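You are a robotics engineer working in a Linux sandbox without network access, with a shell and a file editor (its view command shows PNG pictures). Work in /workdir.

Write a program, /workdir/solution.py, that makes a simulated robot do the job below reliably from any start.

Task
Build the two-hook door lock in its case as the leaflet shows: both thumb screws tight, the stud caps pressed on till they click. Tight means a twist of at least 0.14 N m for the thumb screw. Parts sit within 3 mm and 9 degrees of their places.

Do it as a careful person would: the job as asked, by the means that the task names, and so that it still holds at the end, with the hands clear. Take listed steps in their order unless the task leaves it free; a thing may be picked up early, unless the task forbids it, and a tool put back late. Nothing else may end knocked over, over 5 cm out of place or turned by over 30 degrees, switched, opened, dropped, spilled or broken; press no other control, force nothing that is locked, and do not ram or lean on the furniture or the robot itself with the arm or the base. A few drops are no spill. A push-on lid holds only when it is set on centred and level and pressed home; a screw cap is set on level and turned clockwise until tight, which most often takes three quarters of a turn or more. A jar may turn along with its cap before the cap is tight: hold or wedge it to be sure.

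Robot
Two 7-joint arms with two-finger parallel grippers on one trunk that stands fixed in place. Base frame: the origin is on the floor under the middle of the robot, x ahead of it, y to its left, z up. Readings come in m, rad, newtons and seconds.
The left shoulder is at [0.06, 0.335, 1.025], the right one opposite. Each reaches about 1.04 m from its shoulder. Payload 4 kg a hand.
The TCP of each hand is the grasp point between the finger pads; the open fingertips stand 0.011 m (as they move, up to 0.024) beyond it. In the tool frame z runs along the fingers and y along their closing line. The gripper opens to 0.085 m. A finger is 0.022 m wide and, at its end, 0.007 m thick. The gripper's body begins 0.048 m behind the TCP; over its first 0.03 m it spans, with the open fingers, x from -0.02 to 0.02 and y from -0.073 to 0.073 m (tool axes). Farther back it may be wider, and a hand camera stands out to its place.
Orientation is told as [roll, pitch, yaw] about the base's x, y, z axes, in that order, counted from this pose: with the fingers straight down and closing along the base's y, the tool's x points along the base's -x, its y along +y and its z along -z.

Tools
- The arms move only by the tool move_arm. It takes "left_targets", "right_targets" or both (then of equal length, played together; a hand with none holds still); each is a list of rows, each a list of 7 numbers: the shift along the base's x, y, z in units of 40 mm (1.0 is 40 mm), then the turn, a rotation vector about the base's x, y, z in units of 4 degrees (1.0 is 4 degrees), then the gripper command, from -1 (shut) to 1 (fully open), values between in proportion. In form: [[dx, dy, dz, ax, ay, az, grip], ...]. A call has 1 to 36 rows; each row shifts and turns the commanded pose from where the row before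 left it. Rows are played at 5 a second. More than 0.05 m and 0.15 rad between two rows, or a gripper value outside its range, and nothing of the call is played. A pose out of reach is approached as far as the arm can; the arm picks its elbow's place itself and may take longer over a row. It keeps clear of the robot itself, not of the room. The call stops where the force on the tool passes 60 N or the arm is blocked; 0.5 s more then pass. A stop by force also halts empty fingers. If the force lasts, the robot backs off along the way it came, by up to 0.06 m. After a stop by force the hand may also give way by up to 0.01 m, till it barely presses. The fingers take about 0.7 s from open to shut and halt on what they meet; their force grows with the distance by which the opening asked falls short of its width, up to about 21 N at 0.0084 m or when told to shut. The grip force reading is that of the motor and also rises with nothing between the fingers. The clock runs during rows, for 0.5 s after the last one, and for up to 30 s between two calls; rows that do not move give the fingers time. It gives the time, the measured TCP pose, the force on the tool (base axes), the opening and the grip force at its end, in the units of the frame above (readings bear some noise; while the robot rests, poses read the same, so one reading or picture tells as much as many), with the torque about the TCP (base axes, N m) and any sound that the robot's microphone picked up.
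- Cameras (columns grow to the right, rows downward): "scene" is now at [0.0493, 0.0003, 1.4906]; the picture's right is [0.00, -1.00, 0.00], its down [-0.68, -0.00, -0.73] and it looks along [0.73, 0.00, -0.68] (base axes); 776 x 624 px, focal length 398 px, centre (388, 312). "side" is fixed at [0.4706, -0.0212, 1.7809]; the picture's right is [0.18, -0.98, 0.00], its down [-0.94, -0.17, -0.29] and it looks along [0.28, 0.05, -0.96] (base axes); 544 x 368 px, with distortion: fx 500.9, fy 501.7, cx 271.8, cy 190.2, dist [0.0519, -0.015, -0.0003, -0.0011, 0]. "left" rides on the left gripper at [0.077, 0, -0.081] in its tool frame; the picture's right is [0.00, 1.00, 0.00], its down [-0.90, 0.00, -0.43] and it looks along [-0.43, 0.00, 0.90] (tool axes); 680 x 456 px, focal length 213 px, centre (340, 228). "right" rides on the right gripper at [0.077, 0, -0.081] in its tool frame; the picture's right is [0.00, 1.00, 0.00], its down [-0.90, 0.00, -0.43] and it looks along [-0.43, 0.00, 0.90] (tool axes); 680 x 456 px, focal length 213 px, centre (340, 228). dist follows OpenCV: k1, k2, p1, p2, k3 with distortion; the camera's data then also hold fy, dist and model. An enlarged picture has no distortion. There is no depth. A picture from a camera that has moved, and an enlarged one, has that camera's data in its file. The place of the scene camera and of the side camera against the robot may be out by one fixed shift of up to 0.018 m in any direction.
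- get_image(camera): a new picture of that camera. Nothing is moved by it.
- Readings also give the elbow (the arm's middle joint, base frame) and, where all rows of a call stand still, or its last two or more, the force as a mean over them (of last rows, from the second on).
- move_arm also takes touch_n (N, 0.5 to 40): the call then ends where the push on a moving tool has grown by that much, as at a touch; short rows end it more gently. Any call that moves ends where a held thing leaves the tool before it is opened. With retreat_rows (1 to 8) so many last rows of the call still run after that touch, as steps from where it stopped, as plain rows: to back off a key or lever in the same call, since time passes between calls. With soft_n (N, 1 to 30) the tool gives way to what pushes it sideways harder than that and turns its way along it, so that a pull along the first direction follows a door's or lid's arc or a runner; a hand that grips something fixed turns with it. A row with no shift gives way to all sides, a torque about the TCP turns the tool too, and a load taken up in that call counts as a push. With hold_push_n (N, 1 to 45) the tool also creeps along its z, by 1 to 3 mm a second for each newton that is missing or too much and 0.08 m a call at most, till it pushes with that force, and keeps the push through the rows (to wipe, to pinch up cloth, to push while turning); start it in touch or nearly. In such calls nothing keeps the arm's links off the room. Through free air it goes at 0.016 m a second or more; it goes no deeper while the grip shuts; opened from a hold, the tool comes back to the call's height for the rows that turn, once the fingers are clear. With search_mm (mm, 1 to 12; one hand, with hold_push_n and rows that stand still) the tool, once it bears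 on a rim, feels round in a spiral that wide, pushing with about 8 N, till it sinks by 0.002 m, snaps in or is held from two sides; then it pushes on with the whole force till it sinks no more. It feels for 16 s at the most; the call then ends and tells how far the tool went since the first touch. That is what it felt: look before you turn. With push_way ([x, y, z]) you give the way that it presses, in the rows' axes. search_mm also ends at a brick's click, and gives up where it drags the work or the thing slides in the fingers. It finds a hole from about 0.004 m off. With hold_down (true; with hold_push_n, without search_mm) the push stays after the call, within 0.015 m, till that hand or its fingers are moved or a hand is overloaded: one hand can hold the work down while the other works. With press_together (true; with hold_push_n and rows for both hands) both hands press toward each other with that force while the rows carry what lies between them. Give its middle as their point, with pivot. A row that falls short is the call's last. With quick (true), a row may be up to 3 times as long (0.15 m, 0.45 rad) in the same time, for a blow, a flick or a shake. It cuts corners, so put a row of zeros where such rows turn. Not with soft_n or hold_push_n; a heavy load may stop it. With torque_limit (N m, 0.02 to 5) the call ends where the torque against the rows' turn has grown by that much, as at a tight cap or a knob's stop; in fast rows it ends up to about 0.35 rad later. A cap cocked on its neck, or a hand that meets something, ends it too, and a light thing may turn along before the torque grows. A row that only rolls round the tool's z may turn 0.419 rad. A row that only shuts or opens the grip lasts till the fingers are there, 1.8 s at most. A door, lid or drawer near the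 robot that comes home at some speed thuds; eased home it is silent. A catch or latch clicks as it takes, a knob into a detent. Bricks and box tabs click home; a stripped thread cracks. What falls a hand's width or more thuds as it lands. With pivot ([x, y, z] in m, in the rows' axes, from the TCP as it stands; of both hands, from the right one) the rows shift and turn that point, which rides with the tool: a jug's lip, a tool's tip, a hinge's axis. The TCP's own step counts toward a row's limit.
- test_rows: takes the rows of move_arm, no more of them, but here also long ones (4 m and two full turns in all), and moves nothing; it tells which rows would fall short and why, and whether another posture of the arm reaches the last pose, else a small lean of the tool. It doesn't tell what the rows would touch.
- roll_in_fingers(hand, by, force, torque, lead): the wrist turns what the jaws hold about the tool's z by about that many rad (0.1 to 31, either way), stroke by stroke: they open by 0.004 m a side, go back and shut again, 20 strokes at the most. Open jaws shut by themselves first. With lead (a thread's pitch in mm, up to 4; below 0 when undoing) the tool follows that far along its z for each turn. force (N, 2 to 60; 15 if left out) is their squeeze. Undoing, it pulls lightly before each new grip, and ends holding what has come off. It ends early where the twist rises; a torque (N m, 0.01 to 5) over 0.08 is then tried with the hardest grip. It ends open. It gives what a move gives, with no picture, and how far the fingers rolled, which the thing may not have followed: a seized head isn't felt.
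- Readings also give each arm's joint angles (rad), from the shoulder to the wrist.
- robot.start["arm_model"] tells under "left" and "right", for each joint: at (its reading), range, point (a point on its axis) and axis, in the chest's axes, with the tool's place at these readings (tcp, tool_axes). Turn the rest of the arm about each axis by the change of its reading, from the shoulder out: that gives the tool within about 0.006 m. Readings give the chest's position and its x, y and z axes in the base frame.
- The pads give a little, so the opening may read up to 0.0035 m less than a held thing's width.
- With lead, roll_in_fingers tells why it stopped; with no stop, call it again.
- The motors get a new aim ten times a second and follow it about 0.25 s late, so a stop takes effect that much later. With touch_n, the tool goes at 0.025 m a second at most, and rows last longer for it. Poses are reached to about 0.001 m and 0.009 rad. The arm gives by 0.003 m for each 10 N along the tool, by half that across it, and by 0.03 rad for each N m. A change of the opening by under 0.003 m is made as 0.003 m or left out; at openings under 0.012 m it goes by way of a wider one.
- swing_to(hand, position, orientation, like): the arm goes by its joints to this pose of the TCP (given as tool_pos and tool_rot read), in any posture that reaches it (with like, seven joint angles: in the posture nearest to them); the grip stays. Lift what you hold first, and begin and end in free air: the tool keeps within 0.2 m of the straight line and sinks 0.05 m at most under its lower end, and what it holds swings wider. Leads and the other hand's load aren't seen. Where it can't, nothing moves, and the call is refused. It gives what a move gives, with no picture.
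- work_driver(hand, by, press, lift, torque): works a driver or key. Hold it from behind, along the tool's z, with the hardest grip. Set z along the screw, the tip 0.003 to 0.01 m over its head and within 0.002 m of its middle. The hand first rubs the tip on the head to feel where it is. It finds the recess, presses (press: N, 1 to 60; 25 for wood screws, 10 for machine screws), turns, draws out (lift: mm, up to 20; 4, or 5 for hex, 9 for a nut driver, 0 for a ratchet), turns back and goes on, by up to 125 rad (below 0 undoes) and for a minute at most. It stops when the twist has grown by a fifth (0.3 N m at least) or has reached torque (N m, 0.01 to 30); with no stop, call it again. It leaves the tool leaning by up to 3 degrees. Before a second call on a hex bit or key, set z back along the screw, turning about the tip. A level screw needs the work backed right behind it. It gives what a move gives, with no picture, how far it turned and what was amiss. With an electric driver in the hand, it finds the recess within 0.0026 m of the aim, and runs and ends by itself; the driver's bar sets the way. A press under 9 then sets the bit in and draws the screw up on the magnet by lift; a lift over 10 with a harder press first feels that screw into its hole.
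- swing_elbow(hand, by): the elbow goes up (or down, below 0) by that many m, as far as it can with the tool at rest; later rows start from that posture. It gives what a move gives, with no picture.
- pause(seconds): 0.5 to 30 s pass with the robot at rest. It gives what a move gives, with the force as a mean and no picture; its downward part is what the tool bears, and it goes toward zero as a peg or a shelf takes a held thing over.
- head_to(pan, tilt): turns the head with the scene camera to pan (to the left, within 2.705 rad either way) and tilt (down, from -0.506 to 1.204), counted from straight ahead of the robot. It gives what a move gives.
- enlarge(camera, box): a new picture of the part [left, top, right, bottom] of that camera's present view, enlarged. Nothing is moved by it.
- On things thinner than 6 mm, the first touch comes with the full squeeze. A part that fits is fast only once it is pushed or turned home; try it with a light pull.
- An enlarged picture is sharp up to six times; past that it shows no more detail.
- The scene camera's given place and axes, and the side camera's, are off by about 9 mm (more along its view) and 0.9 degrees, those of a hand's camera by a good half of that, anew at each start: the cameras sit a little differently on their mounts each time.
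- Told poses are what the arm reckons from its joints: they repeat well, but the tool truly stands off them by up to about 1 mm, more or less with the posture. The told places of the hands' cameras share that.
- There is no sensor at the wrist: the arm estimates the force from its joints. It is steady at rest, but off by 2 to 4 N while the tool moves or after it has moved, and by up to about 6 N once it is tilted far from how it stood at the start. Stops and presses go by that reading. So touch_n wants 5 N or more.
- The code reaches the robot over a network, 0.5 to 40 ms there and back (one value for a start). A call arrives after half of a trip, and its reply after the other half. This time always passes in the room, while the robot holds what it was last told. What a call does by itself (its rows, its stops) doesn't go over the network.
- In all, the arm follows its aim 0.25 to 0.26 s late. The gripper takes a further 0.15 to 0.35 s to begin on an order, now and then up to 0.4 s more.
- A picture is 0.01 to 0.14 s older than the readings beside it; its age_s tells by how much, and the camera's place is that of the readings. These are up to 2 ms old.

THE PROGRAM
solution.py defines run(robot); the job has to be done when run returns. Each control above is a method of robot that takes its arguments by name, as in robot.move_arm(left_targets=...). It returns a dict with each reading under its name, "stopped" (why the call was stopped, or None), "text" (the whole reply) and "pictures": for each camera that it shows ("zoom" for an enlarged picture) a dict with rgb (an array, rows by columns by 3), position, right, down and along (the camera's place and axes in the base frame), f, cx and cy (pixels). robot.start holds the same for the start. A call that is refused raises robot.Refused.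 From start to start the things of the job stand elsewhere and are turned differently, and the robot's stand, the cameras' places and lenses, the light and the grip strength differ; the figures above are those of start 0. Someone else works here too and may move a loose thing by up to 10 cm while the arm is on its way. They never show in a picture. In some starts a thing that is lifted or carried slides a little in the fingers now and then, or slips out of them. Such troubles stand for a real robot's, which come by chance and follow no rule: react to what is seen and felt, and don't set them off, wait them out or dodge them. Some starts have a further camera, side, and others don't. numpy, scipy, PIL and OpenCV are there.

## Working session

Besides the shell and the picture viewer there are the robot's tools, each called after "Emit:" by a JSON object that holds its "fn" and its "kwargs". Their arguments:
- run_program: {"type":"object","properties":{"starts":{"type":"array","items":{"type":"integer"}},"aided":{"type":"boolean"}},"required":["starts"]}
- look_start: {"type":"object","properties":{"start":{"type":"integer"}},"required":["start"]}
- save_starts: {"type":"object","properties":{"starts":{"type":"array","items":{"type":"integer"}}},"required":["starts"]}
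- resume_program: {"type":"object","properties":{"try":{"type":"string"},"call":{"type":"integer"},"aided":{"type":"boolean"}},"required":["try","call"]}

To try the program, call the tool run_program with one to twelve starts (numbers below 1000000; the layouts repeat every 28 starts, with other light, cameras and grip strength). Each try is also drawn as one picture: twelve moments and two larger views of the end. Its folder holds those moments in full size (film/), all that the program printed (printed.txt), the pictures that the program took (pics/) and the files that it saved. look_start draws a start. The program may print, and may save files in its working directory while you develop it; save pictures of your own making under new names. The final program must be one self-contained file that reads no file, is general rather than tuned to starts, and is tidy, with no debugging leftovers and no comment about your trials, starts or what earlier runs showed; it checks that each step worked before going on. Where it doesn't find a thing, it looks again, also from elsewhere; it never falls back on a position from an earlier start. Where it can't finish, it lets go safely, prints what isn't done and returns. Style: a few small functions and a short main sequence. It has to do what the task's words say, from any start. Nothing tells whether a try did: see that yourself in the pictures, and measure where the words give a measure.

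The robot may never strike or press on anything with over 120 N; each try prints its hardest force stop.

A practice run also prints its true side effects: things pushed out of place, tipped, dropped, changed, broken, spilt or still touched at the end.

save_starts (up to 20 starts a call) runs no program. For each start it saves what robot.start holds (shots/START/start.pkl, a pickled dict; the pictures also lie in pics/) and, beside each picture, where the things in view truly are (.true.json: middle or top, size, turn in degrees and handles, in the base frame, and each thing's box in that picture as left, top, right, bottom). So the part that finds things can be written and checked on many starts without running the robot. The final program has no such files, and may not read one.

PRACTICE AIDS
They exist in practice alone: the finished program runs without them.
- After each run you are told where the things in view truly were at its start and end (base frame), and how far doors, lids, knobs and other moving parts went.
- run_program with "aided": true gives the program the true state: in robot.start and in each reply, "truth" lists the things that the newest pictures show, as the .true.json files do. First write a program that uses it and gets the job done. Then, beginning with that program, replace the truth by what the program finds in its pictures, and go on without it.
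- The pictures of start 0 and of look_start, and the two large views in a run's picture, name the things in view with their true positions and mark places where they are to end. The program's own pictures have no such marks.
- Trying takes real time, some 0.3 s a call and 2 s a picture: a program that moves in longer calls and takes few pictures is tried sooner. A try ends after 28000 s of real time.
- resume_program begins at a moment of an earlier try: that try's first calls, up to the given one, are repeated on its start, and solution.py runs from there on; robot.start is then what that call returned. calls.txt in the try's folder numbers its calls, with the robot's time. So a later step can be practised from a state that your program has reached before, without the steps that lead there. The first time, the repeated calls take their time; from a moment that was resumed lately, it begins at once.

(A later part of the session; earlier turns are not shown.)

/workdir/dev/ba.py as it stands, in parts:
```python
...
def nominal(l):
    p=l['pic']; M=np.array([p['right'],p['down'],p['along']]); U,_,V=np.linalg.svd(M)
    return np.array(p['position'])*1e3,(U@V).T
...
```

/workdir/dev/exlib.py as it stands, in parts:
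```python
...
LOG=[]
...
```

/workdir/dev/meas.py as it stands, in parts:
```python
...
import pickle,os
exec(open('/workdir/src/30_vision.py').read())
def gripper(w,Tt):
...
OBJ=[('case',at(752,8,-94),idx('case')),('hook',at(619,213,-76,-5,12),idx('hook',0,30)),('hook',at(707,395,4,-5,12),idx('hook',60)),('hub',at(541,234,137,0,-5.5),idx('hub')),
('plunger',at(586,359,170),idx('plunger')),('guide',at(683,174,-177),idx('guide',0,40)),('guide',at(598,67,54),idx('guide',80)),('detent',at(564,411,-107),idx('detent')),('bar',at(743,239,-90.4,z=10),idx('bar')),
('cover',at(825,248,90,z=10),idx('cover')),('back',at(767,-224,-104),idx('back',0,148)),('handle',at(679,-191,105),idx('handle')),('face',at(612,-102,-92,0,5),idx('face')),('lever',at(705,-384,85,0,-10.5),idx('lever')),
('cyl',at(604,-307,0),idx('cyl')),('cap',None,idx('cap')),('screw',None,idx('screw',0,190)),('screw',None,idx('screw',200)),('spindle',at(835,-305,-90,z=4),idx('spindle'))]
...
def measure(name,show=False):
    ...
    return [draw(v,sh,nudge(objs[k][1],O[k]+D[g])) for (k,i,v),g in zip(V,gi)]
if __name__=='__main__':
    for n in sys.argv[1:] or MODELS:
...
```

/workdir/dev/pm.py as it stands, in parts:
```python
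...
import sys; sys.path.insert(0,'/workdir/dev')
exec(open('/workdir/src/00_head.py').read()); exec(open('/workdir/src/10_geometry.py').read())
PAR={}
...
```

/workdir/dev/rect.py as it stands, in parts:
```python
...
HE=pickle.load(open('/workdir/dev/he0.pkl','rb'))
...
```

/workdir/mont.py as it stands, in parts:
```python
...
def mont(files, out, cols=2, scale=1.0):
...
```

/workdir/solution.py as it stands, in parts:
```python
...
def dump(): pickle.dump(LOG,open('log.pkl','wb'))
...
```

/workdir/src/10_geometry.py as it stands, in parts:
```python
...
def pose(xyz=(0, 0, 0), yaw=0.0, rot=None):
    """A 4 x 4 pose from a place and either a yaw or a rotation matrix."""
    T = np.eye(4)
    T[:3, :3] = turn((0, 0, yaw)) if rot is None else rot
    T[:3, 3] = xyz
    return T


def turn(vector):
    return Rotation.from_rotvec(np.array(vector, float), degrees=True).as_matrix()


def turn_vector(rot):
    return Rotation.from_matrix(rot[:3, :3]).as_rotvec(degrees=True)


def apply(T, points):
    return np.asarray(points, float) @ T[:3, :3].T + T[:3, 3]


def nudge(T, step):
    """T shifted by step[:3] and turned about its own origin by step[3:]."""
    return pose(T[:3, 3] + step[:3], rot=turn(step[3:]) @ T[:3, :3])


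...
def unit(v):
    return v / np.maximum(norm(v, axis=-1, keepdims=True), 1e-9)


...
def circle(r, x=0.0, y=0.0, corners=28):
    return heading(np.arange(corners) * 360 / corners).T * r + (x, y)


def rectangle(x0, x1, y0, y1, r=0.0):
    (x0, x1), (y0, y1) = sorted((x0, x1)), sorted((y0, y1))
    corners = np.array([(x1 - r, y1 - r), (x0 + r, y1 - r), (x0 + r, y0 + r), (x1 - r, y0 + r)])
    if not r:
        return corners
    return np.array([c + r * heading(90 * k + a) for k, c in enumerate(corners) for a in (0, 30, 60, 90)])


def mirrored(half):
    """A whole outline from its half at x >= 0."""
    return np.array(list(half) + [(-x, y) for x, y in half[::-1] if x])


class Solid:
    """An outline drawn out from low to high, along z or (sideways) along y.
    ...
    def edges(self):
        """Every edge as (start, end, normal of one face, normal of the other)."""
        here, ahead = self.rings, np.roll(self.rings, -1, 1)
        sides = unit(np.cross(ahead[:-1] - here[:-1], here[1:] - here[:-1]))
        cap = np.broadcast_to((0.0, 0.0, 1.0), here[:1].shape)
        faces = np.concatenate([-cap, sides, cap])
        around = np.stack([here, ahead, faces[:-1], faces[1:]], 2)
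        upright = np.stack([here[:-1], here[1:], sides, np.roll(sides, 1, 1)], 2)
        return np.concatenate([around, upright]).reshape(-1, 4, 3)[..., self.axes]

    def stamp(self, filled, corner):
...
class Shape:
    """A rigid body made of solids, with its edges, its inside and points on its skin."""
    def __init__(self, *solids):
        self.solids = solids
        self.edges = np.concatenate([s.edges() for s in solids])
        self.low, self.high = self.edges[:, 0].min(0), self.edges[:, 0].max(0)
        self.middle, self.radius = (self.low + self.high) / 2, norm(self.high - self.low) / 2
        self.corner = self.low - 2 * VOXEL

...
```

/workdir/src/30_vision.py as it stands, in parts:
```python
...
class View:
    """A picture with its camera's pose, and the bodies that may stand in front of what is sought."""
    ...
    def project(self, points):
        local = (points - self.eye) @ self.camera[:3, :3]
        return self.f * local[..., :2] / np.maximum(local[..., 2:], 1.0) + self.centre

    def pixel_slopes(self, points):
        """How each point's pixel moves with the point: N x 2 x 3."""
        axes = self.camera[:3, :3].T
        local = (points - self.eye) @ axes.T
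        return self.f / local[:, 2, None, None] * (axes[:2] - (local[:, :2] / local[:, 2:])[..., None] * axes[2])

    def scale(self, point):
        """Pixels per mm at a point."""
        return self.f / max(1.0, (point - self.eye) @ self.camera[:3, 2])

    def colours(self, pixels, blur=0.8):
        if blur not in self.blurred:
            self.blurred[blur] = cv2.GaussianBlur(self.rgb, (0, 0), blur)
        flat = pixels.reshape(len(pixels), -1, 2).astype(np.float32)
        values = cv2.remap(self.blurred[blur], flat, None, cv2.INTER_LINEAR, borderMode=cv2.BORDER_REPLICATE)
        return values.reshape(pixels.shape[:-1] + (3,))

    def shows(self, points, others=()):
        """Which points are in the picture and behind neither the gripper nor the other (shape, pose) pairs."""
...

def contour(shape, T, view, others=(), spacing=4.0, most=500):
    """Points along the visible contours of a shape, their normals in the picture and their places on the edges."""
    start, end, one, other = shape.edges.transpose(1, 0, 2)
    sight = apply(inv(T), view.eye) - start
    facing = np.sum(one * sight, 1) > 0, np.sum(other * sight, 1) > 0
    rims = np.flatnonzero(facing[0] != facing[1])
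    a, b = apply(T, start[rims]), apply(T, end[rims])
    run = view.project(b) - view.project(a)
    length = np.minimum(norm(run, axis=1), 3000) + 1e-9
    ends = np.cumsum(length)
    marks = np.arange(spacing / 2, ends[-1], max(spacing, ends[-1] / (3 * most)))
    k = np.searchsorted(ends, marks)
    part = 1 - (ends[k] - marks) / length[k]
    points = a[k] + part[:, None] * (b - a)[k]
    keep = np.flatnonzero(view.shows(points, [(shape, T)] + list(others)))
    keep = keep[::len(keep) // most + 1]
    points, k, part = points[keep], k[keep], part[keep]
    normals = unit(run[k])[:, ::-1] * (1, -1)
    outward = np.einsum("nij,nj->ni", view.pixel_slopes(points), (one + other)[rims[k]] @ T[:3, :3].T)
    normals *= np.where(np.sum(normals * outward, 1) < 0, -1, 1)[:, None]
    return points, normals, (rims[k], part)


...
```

```bash
cd /workdir/dev; python3 - <<'EOF'
from meas import *
for k,o in enumerate(OBJ):
    o[1][2,3]+=1.5 if LOG[o[2][0]]['side']=='right' else .6
PAR.update({'case.wi':28,'case.ex':107,'case.low':7.5,'post.r':6.5,'post.hr':2.8,'piv.h':20,'sm.h':10,'sm.d':8.7,'hp.x':8.7,'gp.h':6,'dp.h':6,'pp.h':6,'dp.x':29,'dp.y':-10.5,'dp.w':11,'dp.d':12,'pp.w':8.5,'pk.t':2,'stud.y':16,'f.th':12,'f.nw':7,'f.pw':7,'hdi.0y':26,'hdi.1y':30,'sc.h':22,'sc.sr':2,'bk.cy':-10,'bk.ky':-8,'hook.h':9,'hub.h':9,'d.h':14})
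R={n:measure(n) for n in ('case','cover','handle','face','screw','cyl')}
mont([R['case'][1],R['case'][11],R['case'][12],R['handle'][1],R['handle'][4],R['face'][8],R['cover'][1],R['screw'][2],R['cyl'][0]],'/workdir/tmp/a.png',3,.9)
EOF
```

```text
== case O [[-0.6, 0.1, 2.2, 0.1, 0.1, 0.3]] D rms [0.35 0.19 0.39 0.23 0.18 0.1 ] [(183, 0.81, 0.29), (184, 0.87, 0.13), (185, 0.85, 0.14), (187, 0.81, 0.27), (188, 0.65, 0.11), (189, 0.84, 0.11)]
case.wi=28.02 case.ex=107.05 case.low=5.52 post.r=6.44 post.hr=2.81 piv.h=18.94? sm.h=8.12? sm.d=8.71 hp.x=8.69 gp.h=3.41 dp.h=3.72 pp.h=3.26 dp.x=29.00 dp.y=-10.50 dp.w=11.00 dp.d=11.58 pp.w=8.30 pk.t=1.66 case.b=0.82 case.H=18.85 case.W=30.93 case.gap=20.27 case.ey=-26.37 post.x=96.04 post.y=16.93 post.h=19.08 long.x=92.02 long.y=-11.07 long.r=3.53 long.h=28.13? long.th=3.25? long.ti=2.23? piv.x=58.01 piv.y=-5.07 piv.r=4.00 piv.th=3.18? piv.ti=2.10? sm.x=58.02 sm.y=-22.08 sm.r=2.03 sm.th=3.72? sm.ti=2.38? hp.y=12.86 gp.x=32.01 gp.w=11.69 gp.y=16.71 pk.th=2.55 pk.ti=0.66 pp.x=-28.97 pp.y1=4.22 pp.y0=-25.43?
== cover O [[-0.1, 0.0, 2.9, 0.0, -0.0, 0.3]] D rms [0.08 0.11 0.24 0.09 0.09 0.04] [(54, 0.97, 0.13), (55, 0.97, 0.05), (56, 1.0, 0.05), (58, 0.99, 0.12), (59, 0.97, 0.05), (60, 0.98, 0.03)]
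stud.y=15.99 cv.h=0.38 cv.y=28.99 cv.cr=6.53 cv.cy=-7.00 cv.ar=3.29 cv.ax=95.97 cv.ay=15.04 cv.br=4.10 cv.bx=91.97 cv.by=-12.95 stud.x=61.97 stud.r=3.04 stud.h=25.92? stud.th=3.68? stud.ti=1.28
== handle O [[-0.1, 0.8, 0.3, -0.0, 0.0, 0.2]] D rms [0.2  0.34 0.49 0.25 0.3  0.05] [(158, 0.93, 0.16), (159, 0.95, 0.12), (160, 0.94, 0.11), (162, 0.87, 0.18), (163, 0.94, 0.13), (164, 0.9, 0.1)]
hdi.0y=24.38? hdi.1y=29.44 hd.h=7.83 hd.w=7.02 hd.0x=36.24 hd.1x=46.98 hd.2x=46.03 hd.2y=29.90? hd.3x=41.69 hd.3y=38.22 hd.4x=34.18? hd.4y=41.37 hdi.0x=34.02 hdi.1x=29.00 hf.0x=44.30 hf.0y=7.22 hf.1x=53.88? hf.1y=9.11 hf.2x=61.92? hf.2y=9.16 hf.3x=66.65 hf.3y=7.96 hf.4x=69.96 hf.4y=4.58 hf.t=71.24 hd.hr=3.53 hd.hx=62.02
== face O [[-0.7, 0.7, 0.4, 0.0, -0.0, 0.0]] D rms [0.2  0.2  0.07 0.07 0.25 0.02] [(200, 0.83, 0.21), (201, 0.96, 0.06), (202, 0.89, 0.07), (204, 0.76, 0.3), (205, 0.91, 0.07), (206, 0.89, 0.07)]
f.th=11.74 f.nw=7.06 f.pw=7.11 f.H=17.74 f.nx=57.97 f.nh=10.11 f.px=-28.90 f.ph=12.08 f.y0=-20.13 f.y1=-16.03 f.tx=92.03 f.tw=10.01 f.ty=9.97 f.hr=4.06
== screw O [[-0.3, -0.3, 0.2, 0.0, 0.1, -0.5], [-0.4, 0.1, 0.4, -0.1, -0.0, -0.4]] D rms [0.23 0.31 1.68 0.02 0.03 0.  ] [(175, 0.99, 0.1), (177, 0.89, 0.14), (179, 1.0, 0.09), (181, 1.0, 0.08), (217, 0.99, 0.1), (219, 1.0, 0.08)]
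sc.h=21.30 sc.sr=2.39 sc.r=9.86 sc.z=10.96
== cyl O [[-0.1, 0.1, -0.9, 0.0, -0.0, 0.7]] D rms [0.39 0.17 0.75 0.02 0.02 0.  ] [(111, 0.83, 0.08), (113, 0.88, 0.12), (115, 0.84, 0.09), (117, 0.83, 0.08)]
cy.r=8.43 cy.h=20.63? cy.b=2.07? cy.fh=1.63? cy.fi=1.04?
```

View /workdir/tmp/a.png

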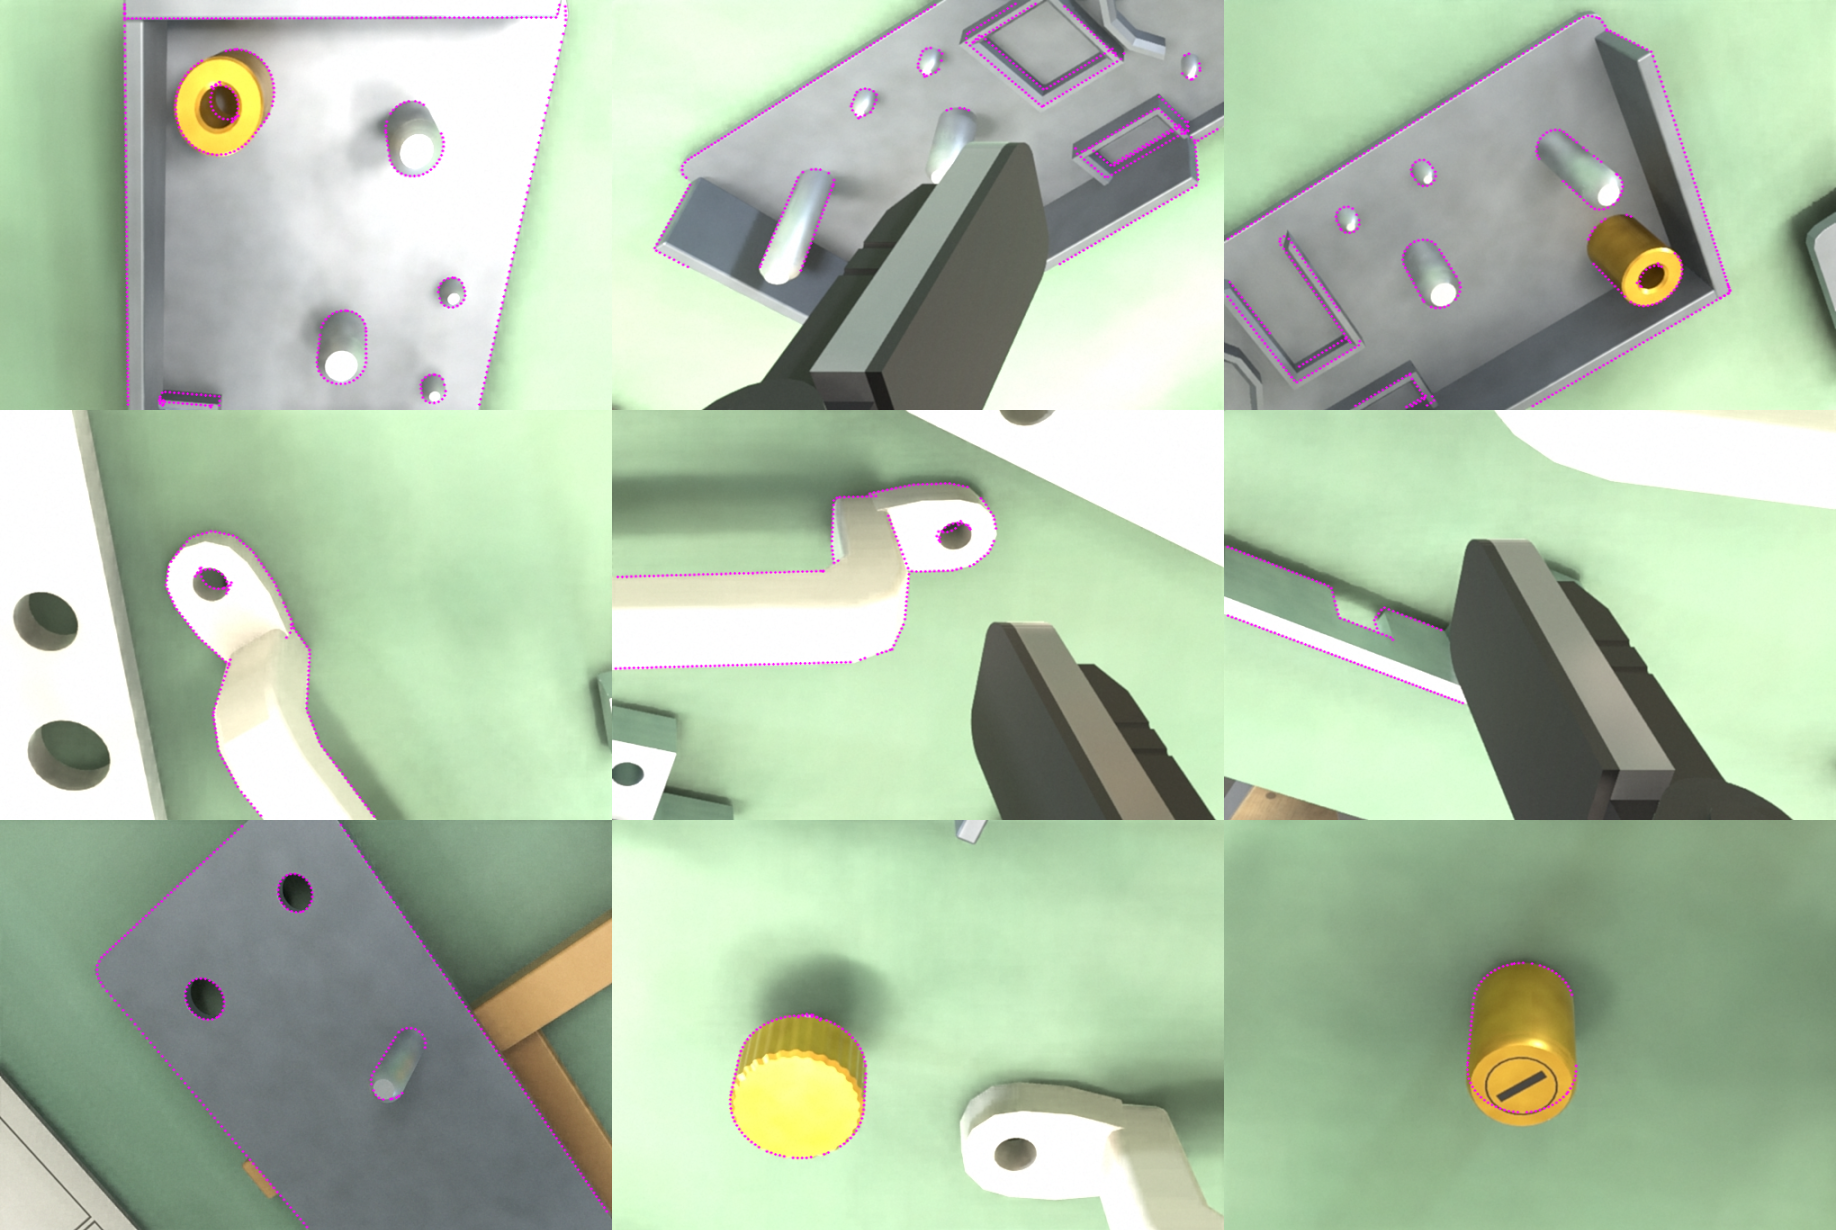

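```bash
cd /workdir
cat > src/20_parts.py <<'EOF'
# ---------------------------------------------------------------- the shapes of the parts

BEVEL = (0.3, 0.3)
BOTH = (-1, 1)


def pin(r, x, y, low, high, taper=(3.0, 1.2)):
    return Solid(circle(r, x, y), low, high, top=taper)


def bore(r, x, y, low, high):
    return Solid(circle(r, x, y), low, high, hole=True)


def block(x0, x1, y0, y1, low, high, r=0.0, **kind):
    return Solid(rectangle(x0, x1, y0, y1, r), low, high, **kind)


def case_shape():
    solids = [block(-110, 110, -31, 31, 0, 3, r=4, top=BEVEL), block(-20, 20, 28, 31, 0, 7.5, top=BEVEL),
              block(18, 40, -22.3, 1.3, 3, 6), block(19.6, 38.4, -20.7, -0.3, 3, 6, hole=True),
              block(-37.4, -20.6, -25, 4.3, 3, 6), block(-35.8, -22.2, -25, 2.7, 3, 6, hole=True),
              Solid(circle(14.8, 0, -5, 14), 3, 6), Solid(circle(13.4, 0, -5, 14), 3, 6, hole=True)]
    for s in BOTH:
        solids += [block(20 * s, 110 * s, 28, 31, 0, 21, top=BEVEL), block(107 * s, 110 * s, -26.5, 31, 0, 21, top=BEVEL),
                   block(20.3 * s, 43.7 * s, 16.7, 28, 3, 6), block(21.9 * s, 42.1 * s, 18.3, 27.5, 3, 6, hole=True),
                   pin(6.5, 96 * s, 17, 3, 21, (0.5, 0.5)), bore(2.8, 96 * s, 17, 9, 21),
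                   pin(3.5, 92 * s, -11, 3, 29), pin(4, 58 * s, -5, 3, 19.5)]
        solids += [pin(2, x * s, y, 3, 9, (2.5, 1)) for x, y in ((8.7, 13), (49.3, -22), (66.7, -22))]
    return Shape(*solids)


CRANK = [(6, 9.6), (6, 17), (4.2, 21.2), (0, 23)]


def hook_shape():
    boss = mirrored([(6, -9.6), (9.2, -6.3), (11, -2.3), (11, 2.3), (9.2, 6.3)] + CRANK)
    claw = [(-6, -38), (-2.9, -44), (4.1, -47), (13, -46), (19, -41), (21, -34), (20, -29.1), (14.1, -29.1),
            (13, -35), (10, -37), (6, -35)]
    return Shape(Solid(list(boss) + claw, 0, 9, top=BEVEL), bore(4.5, 0, 0, 0, 9), pin(2.5, 0, 17, 9, 17))


def hub_shape():
    disc = [(2, -11.8), (5.8, -10.5), (9, -7.9), (11.1, -4.4), (11.9, -0.5), (11.4, 3.4), (9.7, 6.9), (7, 9.5)]
    return Shape(Solid(mirrored(disc + CRANK), 0, 9, top=BEVEL), block(-4.65, 4.65, -4.65, 4.65, 0, 9, hole=True),
                 pin(2.5, 0, 17, 9, 17))


def faceplate_shape():
    outline = [(125, 0), (125, 18), (-125, 18), (-125, 0)]
    for x, height in ((-58, 10), (-29, 12), (58, 10)):
        outline += [(x - 7, 0), (x - 7, height), (x + 7, height), (x + 7, 0)]
    solids = [Solid(outline, -20, -16, sideways=True)]
    for s in BOTH:
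        solids += [block(82 * s, 102 * s, -16, 10, 0, 12), bore(4.05, 92 * s, 0, 0, 12)]
    return Shape(*solids)


def cover_shape():
    solids = [block(-110, 110, -29, 29, 0, 3, r=4, top=BEVEL), bore(6.5, 0, -7, 0, 3)]
    for s in BOTH:
        solids += [bore(3.3, 96 * s, 15, 0, 3), bore(4.1, 92 * s, -13, 0, 3), pin(3, 62 * s, 16, 3, 28, (3, 1))]
    return Shape(*solids)


def backplate_shape():
    return Shape(block(-76, 76, -24, 24, 0, 9, r=9, top=(0.5, 0.5)), bore(6.5, 0, -10, 0, 9), bore(9, -32, -8, 0, 9),
                 bore(3.55, -62, 13, 0, 9), bore(3.55, 62, 13, 0, 9))


def handle_shape():
    arch = mirrored([(34, 41.8), (42, 38.2), (46, 30), (47, 0), (36.3, 0), (34, 25), (29.2, 29.6)])
    foot = mirrored([(7.2, 44.3), (9, 54), (9, 62), (7.8, 66.5), (4.5, 69.8), (0, 71)])[:, ::-1]
    solids = [Solid(arch, -7, 7, top=(1, 1), foot=(1, 1), sideways=True)]
    for s in BOTH:
        solids += [Solid(foot * (s, 1), 0, 8, top=(0.5, 0.5)), bore(3.55, 62 * s, 0, 0, 8)]
    return Shape(*solids)


def lever_shape():
    half = [(0, -9.5), (4.7, -8.2), (8.2, -4.7), (9.5, 0), (8.1, 5.1), (5, 28), (2.4, 31)]
    return Shape(Solid(mirrored(half)[:, ::-1], 0, 16, top=(0.6, 0.6)))


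SHAPES = {
    "case": case_shape(), "hook": hook_shape(), "hub": hub_shape(), "faceplate": faceplate_shape(),
    "cover": cover_shape(), "backplate": backplate_shape(), "handle": handle_shape(), "lever": lever_shape(),
    "plunger": Shape(Solid(mirrored([(2, -21), (6, -15), (6, 21)]), 0, 11, top=BEVEL)),
    "detent": Shape(block(-8, 8, -9, 9, 0, 13.5, top=(0.5, 0.5), foot=(0.5, 0.5))),
    "guide": Shape(block(-9, 9, -4, 4, 0, 15.8, top=(0.5, 0.5), foot=(0.5, 0.5))),
    "bar": Shape(block(-70, 70, -6.5, 6.5, 0, 6, r=4.5, top=BEVEL), *(bore(3.35, x, 0, 0, 6) for x in (-58, 0, 58))),
    "screw": Shape(Solid(circle(9.9), 11, 22, top=(0.7, 0.7), foot=(0.7, 0.7)), Solid(circle(2.5), 0, 11)),
    "spindle": Shape(block(-4, 4, -4, 4, 0, 43, top=(2, 1.5))),
    "cylinder": Shape(Solid(circle(8.5), 0, 22, top=(0.7, 0.7), foot=(1.5, 1))),
    "cap": Shape(Solid(circle(7), 0, 11, top=(0.9, 2))),
}
EOF
python3 - <<'EOF'
import re
s=open('/workdir/src/10_geometry.py').read()
s=s.replace('''        """Every edge as (start, end, normal of one face, normal of the other)."""
''','''        """The edges as (start, end, normal of one face, normal of the other); of a hole, only its upper rim."""
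''')
s=s.replace('''        return np.concatenate([around, upright]).reshape(-1, 4, 3)[..., self.axes]
''','''        edges = around[-1] if self.hole else np.concatenate([around, upright])
        return edges.reshape(-1, 4, 3)[..., self.axes]
''')
s=s.replace('''        self.low, self.high = self.edges[:, 0].min(0)''','''        one, other = self.edges[:, 2], self.edges[:, 3]
        self.sharp = (np.sum(one * other, 1) < 0.6) | (np.maximum(one[:, 2], other[:, 2]) > 0.999)
        self.low, self.high = self.edges[:, 0].min(0)''')
open('/workdir/src/10_geometry.py','w').write(s)
s=open('/workdir/src/30_vision.py').read()
i=s.index('def contour(')
s=s[:i]+'''def greenness(rgb):
    """From 0 to 1: how much a colour is that of the table."""
    red, green, blue = np.moveaxis(rgb, -1, 0)
    return np.clip(((green - np.maximum(red, blue)) / (green + 15) - 0.02) / 0.05, 0, 1)


@dataclass
class Contour:
    """Points on the edges of a body that a view shows, their outward normals there, and which lie on its outline."""
    view: View
    points: np.ndarray
    normals: np.ndarray
    outline: np.ndarray

    def pose_slopes(self, T):
        """How far each point moves along its normal, in pixels, with a nudge of T."""
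        slopes = np.einsum("ni,nij->nj", self.normals, self.view.pixel_slopes(self.points))
        return np.c_[slopes, np.radians(np.cross(self.points - T[:3, 3], slopes))]

    def edges(self, reach):
        """The picture's edges along each normal: their offsets in pixels, and strengths from 0 to 1."""
        along = np.arange(-reach - 4, reach + 5)
        across = self.normals[:, None, ::-1] * (1, -1) * np.array([-1.5, 0, 1.5])[:, None]
        line = self.view.project(self.points)[:, None] + along[:, None] * self.normals[:, None]
        profile = self.view.colours(line[:, :, None] + across[:, None]).mean(2)
        slope = norm(profile[:, 4:-2] - profile[:, 2:-4], axis=2) / 2
        left, mid, right = slope[:, :-2], slope[:, 1:-1], slope[:, 2:]
        peak = (mid > left) & (mid >= right)
        where = along[4:-4] + peak * (left - right) / np.minimum(2 * (left - 2 * mid + right), -1e-6)
        strength = peak * mid ** 2 / (mid ** 2 + 5.0 ** 2) * (mid / (ndimage.maximum_filter1d(mid, 7, axis=1) + 1e-6)) ** 2
        green = greenness(profile)
        onto_table = (green[:, 7:-1] - green[:, 1:-7]) * np.where(self.outline, 1, -1)[:, None]
        return where, strength * np.where(self.outline[:, None], 0.6 + 0.4 * onto_table, 0.6 + 0.2 * np.minimum(onto_table, 0))


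def contour(shape, T, view, others=(), spacing=4.0, most=500):
    """What a view shows of a shape's outline and sharp edges."""
    start, end, one, other = shape.edges.transpose(1, 0, 2)
    sight = apply(inv(T), view.eye) - start
    facing = (np.sum(one * sight, 1) > 0).astype(int) + (np.sum(other * sight, 1) > 0)
    seen = np.flatnonzero((facing == 1) | (facing == 2) & shape.sharp)
    a, b = apply(T, start[seen]), apply(T, end[seen])
    run = view.project(b) - view.project(a)
    length = np.minimum(norm(run, axis=1), 3000) / facing[seen] + 1e-9
    ends = np.cumsum(length)
    marks = np.arange(spacing / 2, ends[-1], max(spacing, ends[-1] / (3 * most)))
    k = np.searchsorted(ends, marks)
    points = b[k] - ((ends[k] - marks) / length[k])[:, None] * (b - a)[k]
    keep = np.flatnonzero(view.shows(points, [(shape, T)] + list(others)))
    keep = keep[np.linspace(0, len(keep) - 1, min(most, len(keep))).astype(int)]
    points, k = points[keep], k[keep]
    normals = unit(run[k])[:, ::-1] * (1, -1)
    outward = np.einsum("nij,nj->ni", view.pixel_slopes(points), (one + other)[seen[k]] @ T[:3, :3].T)
    normals *= np.where(np.sum(normals * outward, 1) < 0, -1, 1)[:, None]
    return Contour(view, points, normals, facing[seen[k]] == 1)
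'''
open('/workdir/src/30_vision.py','w').write(s)
EOF
cat > dev/he.py <<'EOF'
import sys; sys.path.insert(0,'/workdir/dev')
for f in ('00_head','10_geometry','20_parts','30_vision'): exec(open(f'/workdir/src/{f}.py').read())
from rect import LOG,camof,mont,nominal,HE
import pickle
GS=Shape(Solid(rectangle(-12.5,12.5,-1,14),-45,1.5),Solid(rectangle(-22,22,-6,40),-75,-36))
GR=[(GS,pose((0,0,11),y)@pose((0,42.6,0))) for y in (0,180)]
def at(x,y,yaw,dx=0,dy=0,z=0): return pose((x,y,740+z),yaw)@pose((dx,dy,0))
def idx(tag,lo=0,hi=999): return [i for i,l in enumerate(LOG) if l['tag']==tag and lo<=i<=hi]
OBJ=[('case',at(751.4,8,-93.7),idx('case')),('hook',at(619,213,-76,-5,12),idx('hook',0,30)),('hook',at(707,395,4,-5,12),idx('hook',60)),('hub',at(541,233.5,137,0,-5.5),idx('hub')),
('plunger',at(586,359,170),idx('plunger')),('guide',at(683,173.5,-177),idx('guide',0,40)),('guide',at(598,67,54),idx('guide',80)),('detent',at(564,411,-107),idx('detent')),('bar',at(743,239,-90.4,z=10),idx('bar')),
('cover',at(825,248,90.3,z=10),idx('cover')),('backplate',at(767,-224,-104),idx('back',0,148)),('handle',at(679,-190.5,105),idx('handle')),('faceplate',at(611.5,-101.5,-92,0,5),idx('face')),('lever',at(705,-383.5,175,-10.5,0),idx('lever')),
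('cylinder',at(604,-307,0),idx('cyl')),('spindle',at(835,-304.5,-90,z=4),idx('spindle'))]
def view(i,x):
    l=LOG[i]; c,R=nominal(l); Tt=pose(l['p']*1e3,rot=l['R'])
    return View(l['pic'],pose(c,rot=R)@pose(x[:3],rot=turn(x[3:])),[(s,Tt@T) for s,T in GR])
def draw(v,items,im=None,r=14):
    im=v.rgb[:,:,::-1].astype(np.uint8).copy() if im is None else im
    for shape,T in items:
        c=contour(shape,T,v,spacing=5,most=900)
        for u,o in zip(v.project(c.points),c.outline): cv2.circle(im,tuple(np.round(u*16).astype(int)),r,(255,0,255) if o else (255,200,0),-1,cv2.LINE_AA,4)
    return im
def calib(side):
    objs=[o for o in OBJ if LOG[o[2][0]]['side']==side]; he=HE[side].copy()
    V=[(k,i) for k,o in enumerate(objs) for i in o[2]]
    G=sorted({(k,tuple(LOG[i]['p'])) for k,i in V}); gi=[G.index((k,tuple(LOG[i]['p']))) for k,i in V]
    D=np.zeros((len(G),6)); O=np.zeros((len(objs),6)); ng,no=len(G)*6,len(objs)*6; zt=0
    for it,sig in enumerate([1.5,1.5,1,1,.7,.7,.5,.35,.25,.2,.15,.15]):
        A=np.zeros((ng+no+7,)*2); b=np.zeros(len(A))
        for (k,i),g in zip(V,gi):
            v=view(i,he); T=nudge(objs[k][1],O[k]+D[g]+[0,0,zt,0,0,0]); c=contour(SHAPES[objs[k][0]],T,v)
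            if len(c.points)<5: continue
            s=max(sig*v.scale(T[:3,3]),.8)
            w,S=c.edges(int(3*s)+1); W=S*np.exp(-w**2/2/s/s); tot=W.sum(1); r=(W*w).sum(1)/(tot+1e-9); wt=tot/(tot+.15)*np.where(c.outline,1,.5)
            J=np.zeros((len(r),len(A))); j=c.pose_slopes(T); J[:,g*6:g*6+6]=j; J[:,ng+k*6:ng+k*6+6]=j; J[:,-1]=j[:,2]
            jc=-c.pose_slopes(v.camera); R=v.camera[:3,:3]; J[:,-7:-1]=np.c_[jc[:,:3]@R,jc[:,3:]@R]
            q=wt/(s*s*4); A+=J.T@(J*q[:,None]); b+=J.T@(q*r)
        cur=np.r_[D.ravel(),O.ravel(),he,zt]
        pr=1/np.r_[np.tile([.4,.4,.4,.05,.05,.05],len(G)),np.tile([5,5,.2,.02,.02,3],len(objs)),[10,10,10,2,2,2],5]**2
        x=cur+np.linalg.solve(A+np.diag(pr),b-pr*cur); D=x[:ng].reshape(-1,6); O=x[ng:ng+no].reshape(-1,6); he=x[-7:-1]; zt=x[-1]
    print(side,'he',he.round(2),'zt',zt.round(2),'sd',np.sqrt(np.diag(inv(A+np.diag(pr))))[-7:].round(2),'D',np.sqrt((D**2).mean(0)).round(2))
    for k,o in enumerate(objs): print(o[0],O[k].round(2),D[[g for g in range(len(G)) if G[g][0]==k],:3].round(1).tolist())
    return he
if __name__=='__main__':
    he={s:calib(s) for s in ('left','right')}; pickle.dump(he,open('/workdir/dev/he1.pkl','wb'))
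    for i in (0,1,4,6,8,98,102,104,106):
        l=LOG[i]; c,R=nominal(l); print(i,(l['R'].T@(c-l['p']*1e3)).round(2),turn_vector(l['R'].T@R@np.array([[0,-.90259,-.43051],[1,0,0],[0,-.43051,.90259]]).T).round(3))
EOF
time python3 dev/he.py
```

```text
left he [ 2.54  4.48 -7.84  0.17  0.57 -0.1 ] zt 0.64 sd [0.2  0.89 1.83 0.03 0.06 0.08 2.03] D [0.21 0.15 0.24 0.02 0.02 0.03]
hook [ 0.38 -0.4  -0.05  0.    0.    0.45] [[-0.3, 0.1, -0.2], [-0.0, 0.1, 0.0], [0.4, -0.3, 0.1], [-0.0, -0.0, -0.1]]
hook [ 0.53 -0.57 -0.1   0.    0.    0.36] [[-0.3, 0.1, -0.5], [0.2, 0.0, -0.1], [0.1, -0.0, 0.1], [0.0, -0.1, 0.0]]
hub [ 0.11 -0.23 -0.14 -0.    0.    0.03] [[-0.0, -0.1, -0.4], [-0.1, -0.0, 0.0], [0.1, -0.1, -0.2], [0.0, 0.2, -0.0]]
plunger [ 0.36  0.19 -0.16  0.   -0.    0.2 ] [[-0.1, 0.1, -0.1], [-0.0, -0.4, -0.3], [0.5, 0.3, -0.1], [-0.3, -0.1, -0.1]]
guide [ 0.38 -0.53  0.   -0.    0.   -0.26] [[-0.1, 0.2, 0.3], [-0.2, -0.2, -0.2], [-0.1, 0.1, 0.1], [0.4, -0.1, -0.1]]
guide [-0.4  -0.52  0.06 -0.   -0.    0.13] [[0.2, -0.1, 0.2], [-0.1, 0.0, -0.1], [-0.0, 0.1, -0.0], [-0.1, 0.0, 0.1]]
detent [-0.18 -0.47  0.22  0.   -0.   -0.5 ] [[0.4, -0.2, 0.5], [-0.4, 0.2, 0.0], [-0.2, 0.0, 0.2], [0.2, -0.0, 0.2]]
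bar [-0.28 -0.66  0.18 -0.    0.   -0.07] [[0.2, 0.0, 0.4], [-0.2, -0.2, 0.1], [-0.0, 0.2, 0.0], [-0.0, -0.1, 0.2]]
cover [ 0.24 -0.02 -0.02  0.01  0.01  0.06] [[-0.1, 0.1, 0.5], [0.2, -0.1, -0.6], [-0.0, -0.0, 0.0]]
right he [ 1.43 -0.61 -1.64  0.41  0.07 -0.27] zt 1.21 sd [0.16 0.48 0.97 0.02 0.04 0.08 1.08] D [0.21 0.14 0.38 0.04 0.05 0.03]
case [ 0.09  0.21 -0.19  0.02 -0.01  0.13] [[0.0, 0.1, -0.2], [0.1, -0.2, -0.3], [0.3, 0.1, 0.3], [-0.4, -0.1, -0.5]]
backplate [-0.27  0.67  0.17  0.   -0.02  0.23] [[-0.0, -0.1, 0.6], [0.0, 0.1, 0.1]]
handle [-0.08  0.34  0.   -0.   -0.02  0.27] [[-0.2, -0.2, 0.6], [0.1, -0.1, -0.6], [-0.2, 0.1, -0.6], [0.3, 0.2, 0.6]]
faceplate [-0.26  0.29 -0.12 -0.   -0.01  0.13] [[-0.1, 0.2, 0.3], [0.4, -0.1, -0.4], [-0.3, -0.1, -0.2], [0.0, 0.0, -0.2]]
lever [-0.04  0.2   0.18  0.   -0.    0.29] [[0.1, -0.0, 0.1], [-0.3, -0.1, 0.2], [-0.1, 0.1, 0.3], [0.3, -0.0, 0.2]]
cylinder [-0.11  0.12 -0.25 -0.   -0.    0.79] [[0.3, 0.0, 0.1], [-0.3, 0.1, -0.5], [-0.1, -0.1, -0.3], [0.1, -0.0, -0.3]]
spindle [-0.25  0.52  0.2   0.    0.    0.15] [[-0.1, -0.1, 0.2], [-0.1, -0.2, 0.2], [0.1, 0.3, 0.4]]
0 [ 77.3   0.2 -81.9] [-0.027 -0.033 -0.035]
1 [ 77.3   0.2 -81.9] [-0.027 -0.033 -0.035]
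4 [ 77.2   0.2 -82. ] [-0.034 -0.03  -0.033]
6 [ 77.3   0.2 -82. ] [-0.033 -0.031 -0.036]
8 [ 77.3   0.2 -82. ] [-0.034 -0.03  -0.033]
98 [ 77.5   -0.61 -81.4 ] [0.041 0.039 0.007]
102 [ 77.5   -0.61 -81.4 ] [0.048 0.044 0.006]
104 [ 77.5   -0.51 -81.4 ] [0.051 0.044 0.009]
106 [ 77.6   -0.51 -81.4 ] [0.051 0.044 0.009]
real	0m8.007s
user	0m15.021s
sys	0m0.517s
```

```bash
cd /workdir; python3 - <<'EOF'
import sys; sys.path.insert(0,'dev')
from he import *
N=np.array([[0,-.90259,-.43051],[1,0,0],[0,-.43051,.90259]])
for side in ('left','right'):
    seen=set()
    for i,l in enumerate(LOG):
        if l.get('side')!=side or l['tag']=='full' or tuple(l['p']) in seen: continue
        seen.add(tuple(l['p'])); c,R=nominal(l)
        if len(seen)<18: print(side,i,(l['p']*1e3).round(),(c-l['p']*1e3-l['R']@[77,0,-81]).round(2),turn_vector(R@N.T@l['R'].T).round(3))
for s in range(6):
    d=pickle.load(open(f'shots/{s}/start.pkl','rb'))
    print(s,[(np.array(d['pictures'][k]['position'])*1e3-np.array(d[k+'_tool_pos'])*1e3).round(1) for k in ('left','right')])
EOF
```

```text
left 0 [600. 300. 880.] [-0.2 -0.3  0.9] [0.033 0.027 0.035]
left 4 [600. 300. 880.] [-0.2 -0.2  1. ] [0.03  0.034 0.033]
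left 6 [600. 300. 880.] [-0.2 -0.3  1. ] [0.031 0.033 0.036]
left 13 [519. 209. 817.] [-0.14 -0.42  1.03] [-0.014 -0.004 -0.007]
left 15 [466. 250. 843.] [-0.   -0.68  1.26] [ 0.012  0.046 -0.069]
left 17 [564. 228. 816.] [-0.16 -0.35  1.  ] [ 0.009 -0.078  0.001]
left 19 [530. 266. 818.] [-0.07 -0.62  0.8 ] [ 0.055  0.025 -0.016]
left 21 [610. 244. 818.] [ 0.17 -0.65  1.01] [-0.02  -0.072 -0.006]
left 23 [642. 207. 818.] [-0.1  -0.33  1.14] [-0.022 -0.025  0.009]
left 25 [543. 228. 842.] [-0.42 -0.29  0.82] [0.065 0.07  0.049]
left 27 [597. 189. 816.] [-0.17 -0.24  1.16] [-0.006  0.059  0.013]
left 29 [659. 150. 818.] [-0.14 -0.87  0.76] [ 0.019 -0.01   0.023]
left 31 [608. 193. 841.] [-0.27 -0.23  1.05] [-0.022  0.012 -0.051]
left 33 [705. 169. 817.] [ 0.44 -0.76  1.24] [-0.04  -0.098  0.038]
left 35 [674. 206. 816.] [ 0.2  -0.81  1.2 ] [ 0.079  0.032 -0.09 ]
left 37 [730. 270. 823.] [-0.14 -0.49  0.82] [-0.008  0.059 -0.029]
left 41 [770. 236. 818.] [-0.46 -0.79  0.83] [0.004 0.024 0.044]
right 98 [ 620. -420.  880.] [-0.61  0.5   0.4 ] [ 0.039  0.041 -0.007]
right 104 [ 620. -420.  880.] [-0.51  0.5   0.4 ] [ 0.044  0.051 -0.009]
right 106 [ 620. -420.  880.] [-0.51  0.6   0.4 ] [ 0.044  0.051 -0.009]
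right 111 [ 586. -279.  820.] [-0.71  0.29  0.4 ] [0.125 0.184 0.045]
right 113 [ 527. -311.  844.] [-0.7   0.72  0.52] [-0.033 -0.017  0.039]
right 115 [ 627. -306.  820.] [-0.81  0.34  0.15] [ 0.076  0.049 -0.009]
right 117 [ 589. -336.  820.] [-0.42  0.47  0.56] [0.014 0.069 0.084]
right 119 [ 687. -410.  817.] [-0.44  1.04  0.27] [-0.02   0.041  0.023]
right 121 [ 728. -387.  817.] [-0.29  0.73  0.4 ] [ 0.077  0.066 -0.043]
right 123 [ 628. -379.  841.] [-0.55  0.6   0.4 ] [0.01  0.059 0.069]
right 125 [ 690. -355.  819.] [-0.43  0.52  0.28] [ 0.007 -0.039 -0.003]
right 127 [ 760. -356.  815.] [-0.27  0.43  0.4 ] [ 0.058  0.072 -0.017]
right 129 [ 698. -380.  839.] [-0.65  1.04  0.53] [0.002 0.066 0.017]
right 131 [ 811. -387.  815.] [-0.54  1.06  0.52] [ 0.012 -0.03  -0.038]
right 133 [ 757. -413.  815.] [-0.48  0.54  0.62] [-0.071  0.041 -0.057]
right 135 [ 840. -334.  846.] [-0.48  0.98  1.29] [ 0.056 -0.048 -0.036]
right 137 [ 757. -308.  860.] [-0.42  0.7   0.49] [-0.006  0.089 -0.012]
0 [array([-77.2,  -0.8,  81.6]), array([-77.5,   0.7,  81.3])]
1 [array([-76.9,   0.4,  81.9]), array([-76.3,  -0.5,  81.4])]
2 [array([-76.3,   0.4,  81.9]), array([-77.2,  -0.5,  81.3])]
3 [array([-77.3,   0.4,  81.7]), array([-76.3,  -0.4,  81.4])]
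4 [array([-76.1,   0.2,  82.3]), array([-77.7,  -1. ,  81.6])]
5 [array([-76.3,   0.5,  82. ]), array([-77.2,  -0.8,  81.4])]
```

```bash
cd /workdir; cat > dev/rig.py <<'EOF'
from he import *
he=pickle.load(open('/workdir/dev/he1.pkl','rb'))
N=np.array([[0,-.90259,-.43051],[1,0,0],[0,-.43051,.90259]])
MOUNT=pose((77,0,-81),rot=N)
def tview(i,x): return View(LOG[i]['pic'],MOUNT@pose(x[:3],rot=turn(x[3:])))
def onplane(v,X,ext,ppm=12):
    y=np.arange(ext[0],ext[1],1/ppm); z=np.arange(ext[3],ext[2],-1/ppm); Y,Z=np.meshgrid(y,z)
    im=v.colours(v.project(np.stack([0*Y+X,Y,Z],-1)),.3)[...,::-1]; im=(255*(im/255)**.6).astype(np.uint8); o=im.copy()
    for g in range(-100,100,5):
        k=int(round((g-ext[0])*ppm)); cv2.line(o,(k,0),(k,9999),(0,0,255)); cv2.putText(o,str(g),(k+1,11),0,.4,(0,0,255))
        k=int(round((ext[3]-g)*ppm)); cv2.line(o,(0,k),(9999,k),(0,0,255)); cv2.putText(o,str(g),(0,k-1),0,.4,(0,0,255))
    return cv2.addWeighted(im,.6,o,.4,0)
EOF
python3 - <<'EOF'
import sys; sys.path.insert(0,'dev')
from rig import *
a=np.hstack([onplane(tview(1,he['left']),11,(-62,-28,-35,22)),onplane(tview(2,he['left']),11,(28,62,-35,22)),onplane(tview(99,he['right']),11,(-62,-28,-35,22)),onplane(tview(100,he['right']),11,(28,62,-35,22))])
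b=np.hstack([onplane(tview(3,he['left']),15,(-34,34,-80,-50)),onplane(tview(101,he['right']),15,(-34,34,-80,-50))])
cv2.imwrite('tmp/a.png',np.vstack([a,b]))
EOF
```

```text
(no output)
```

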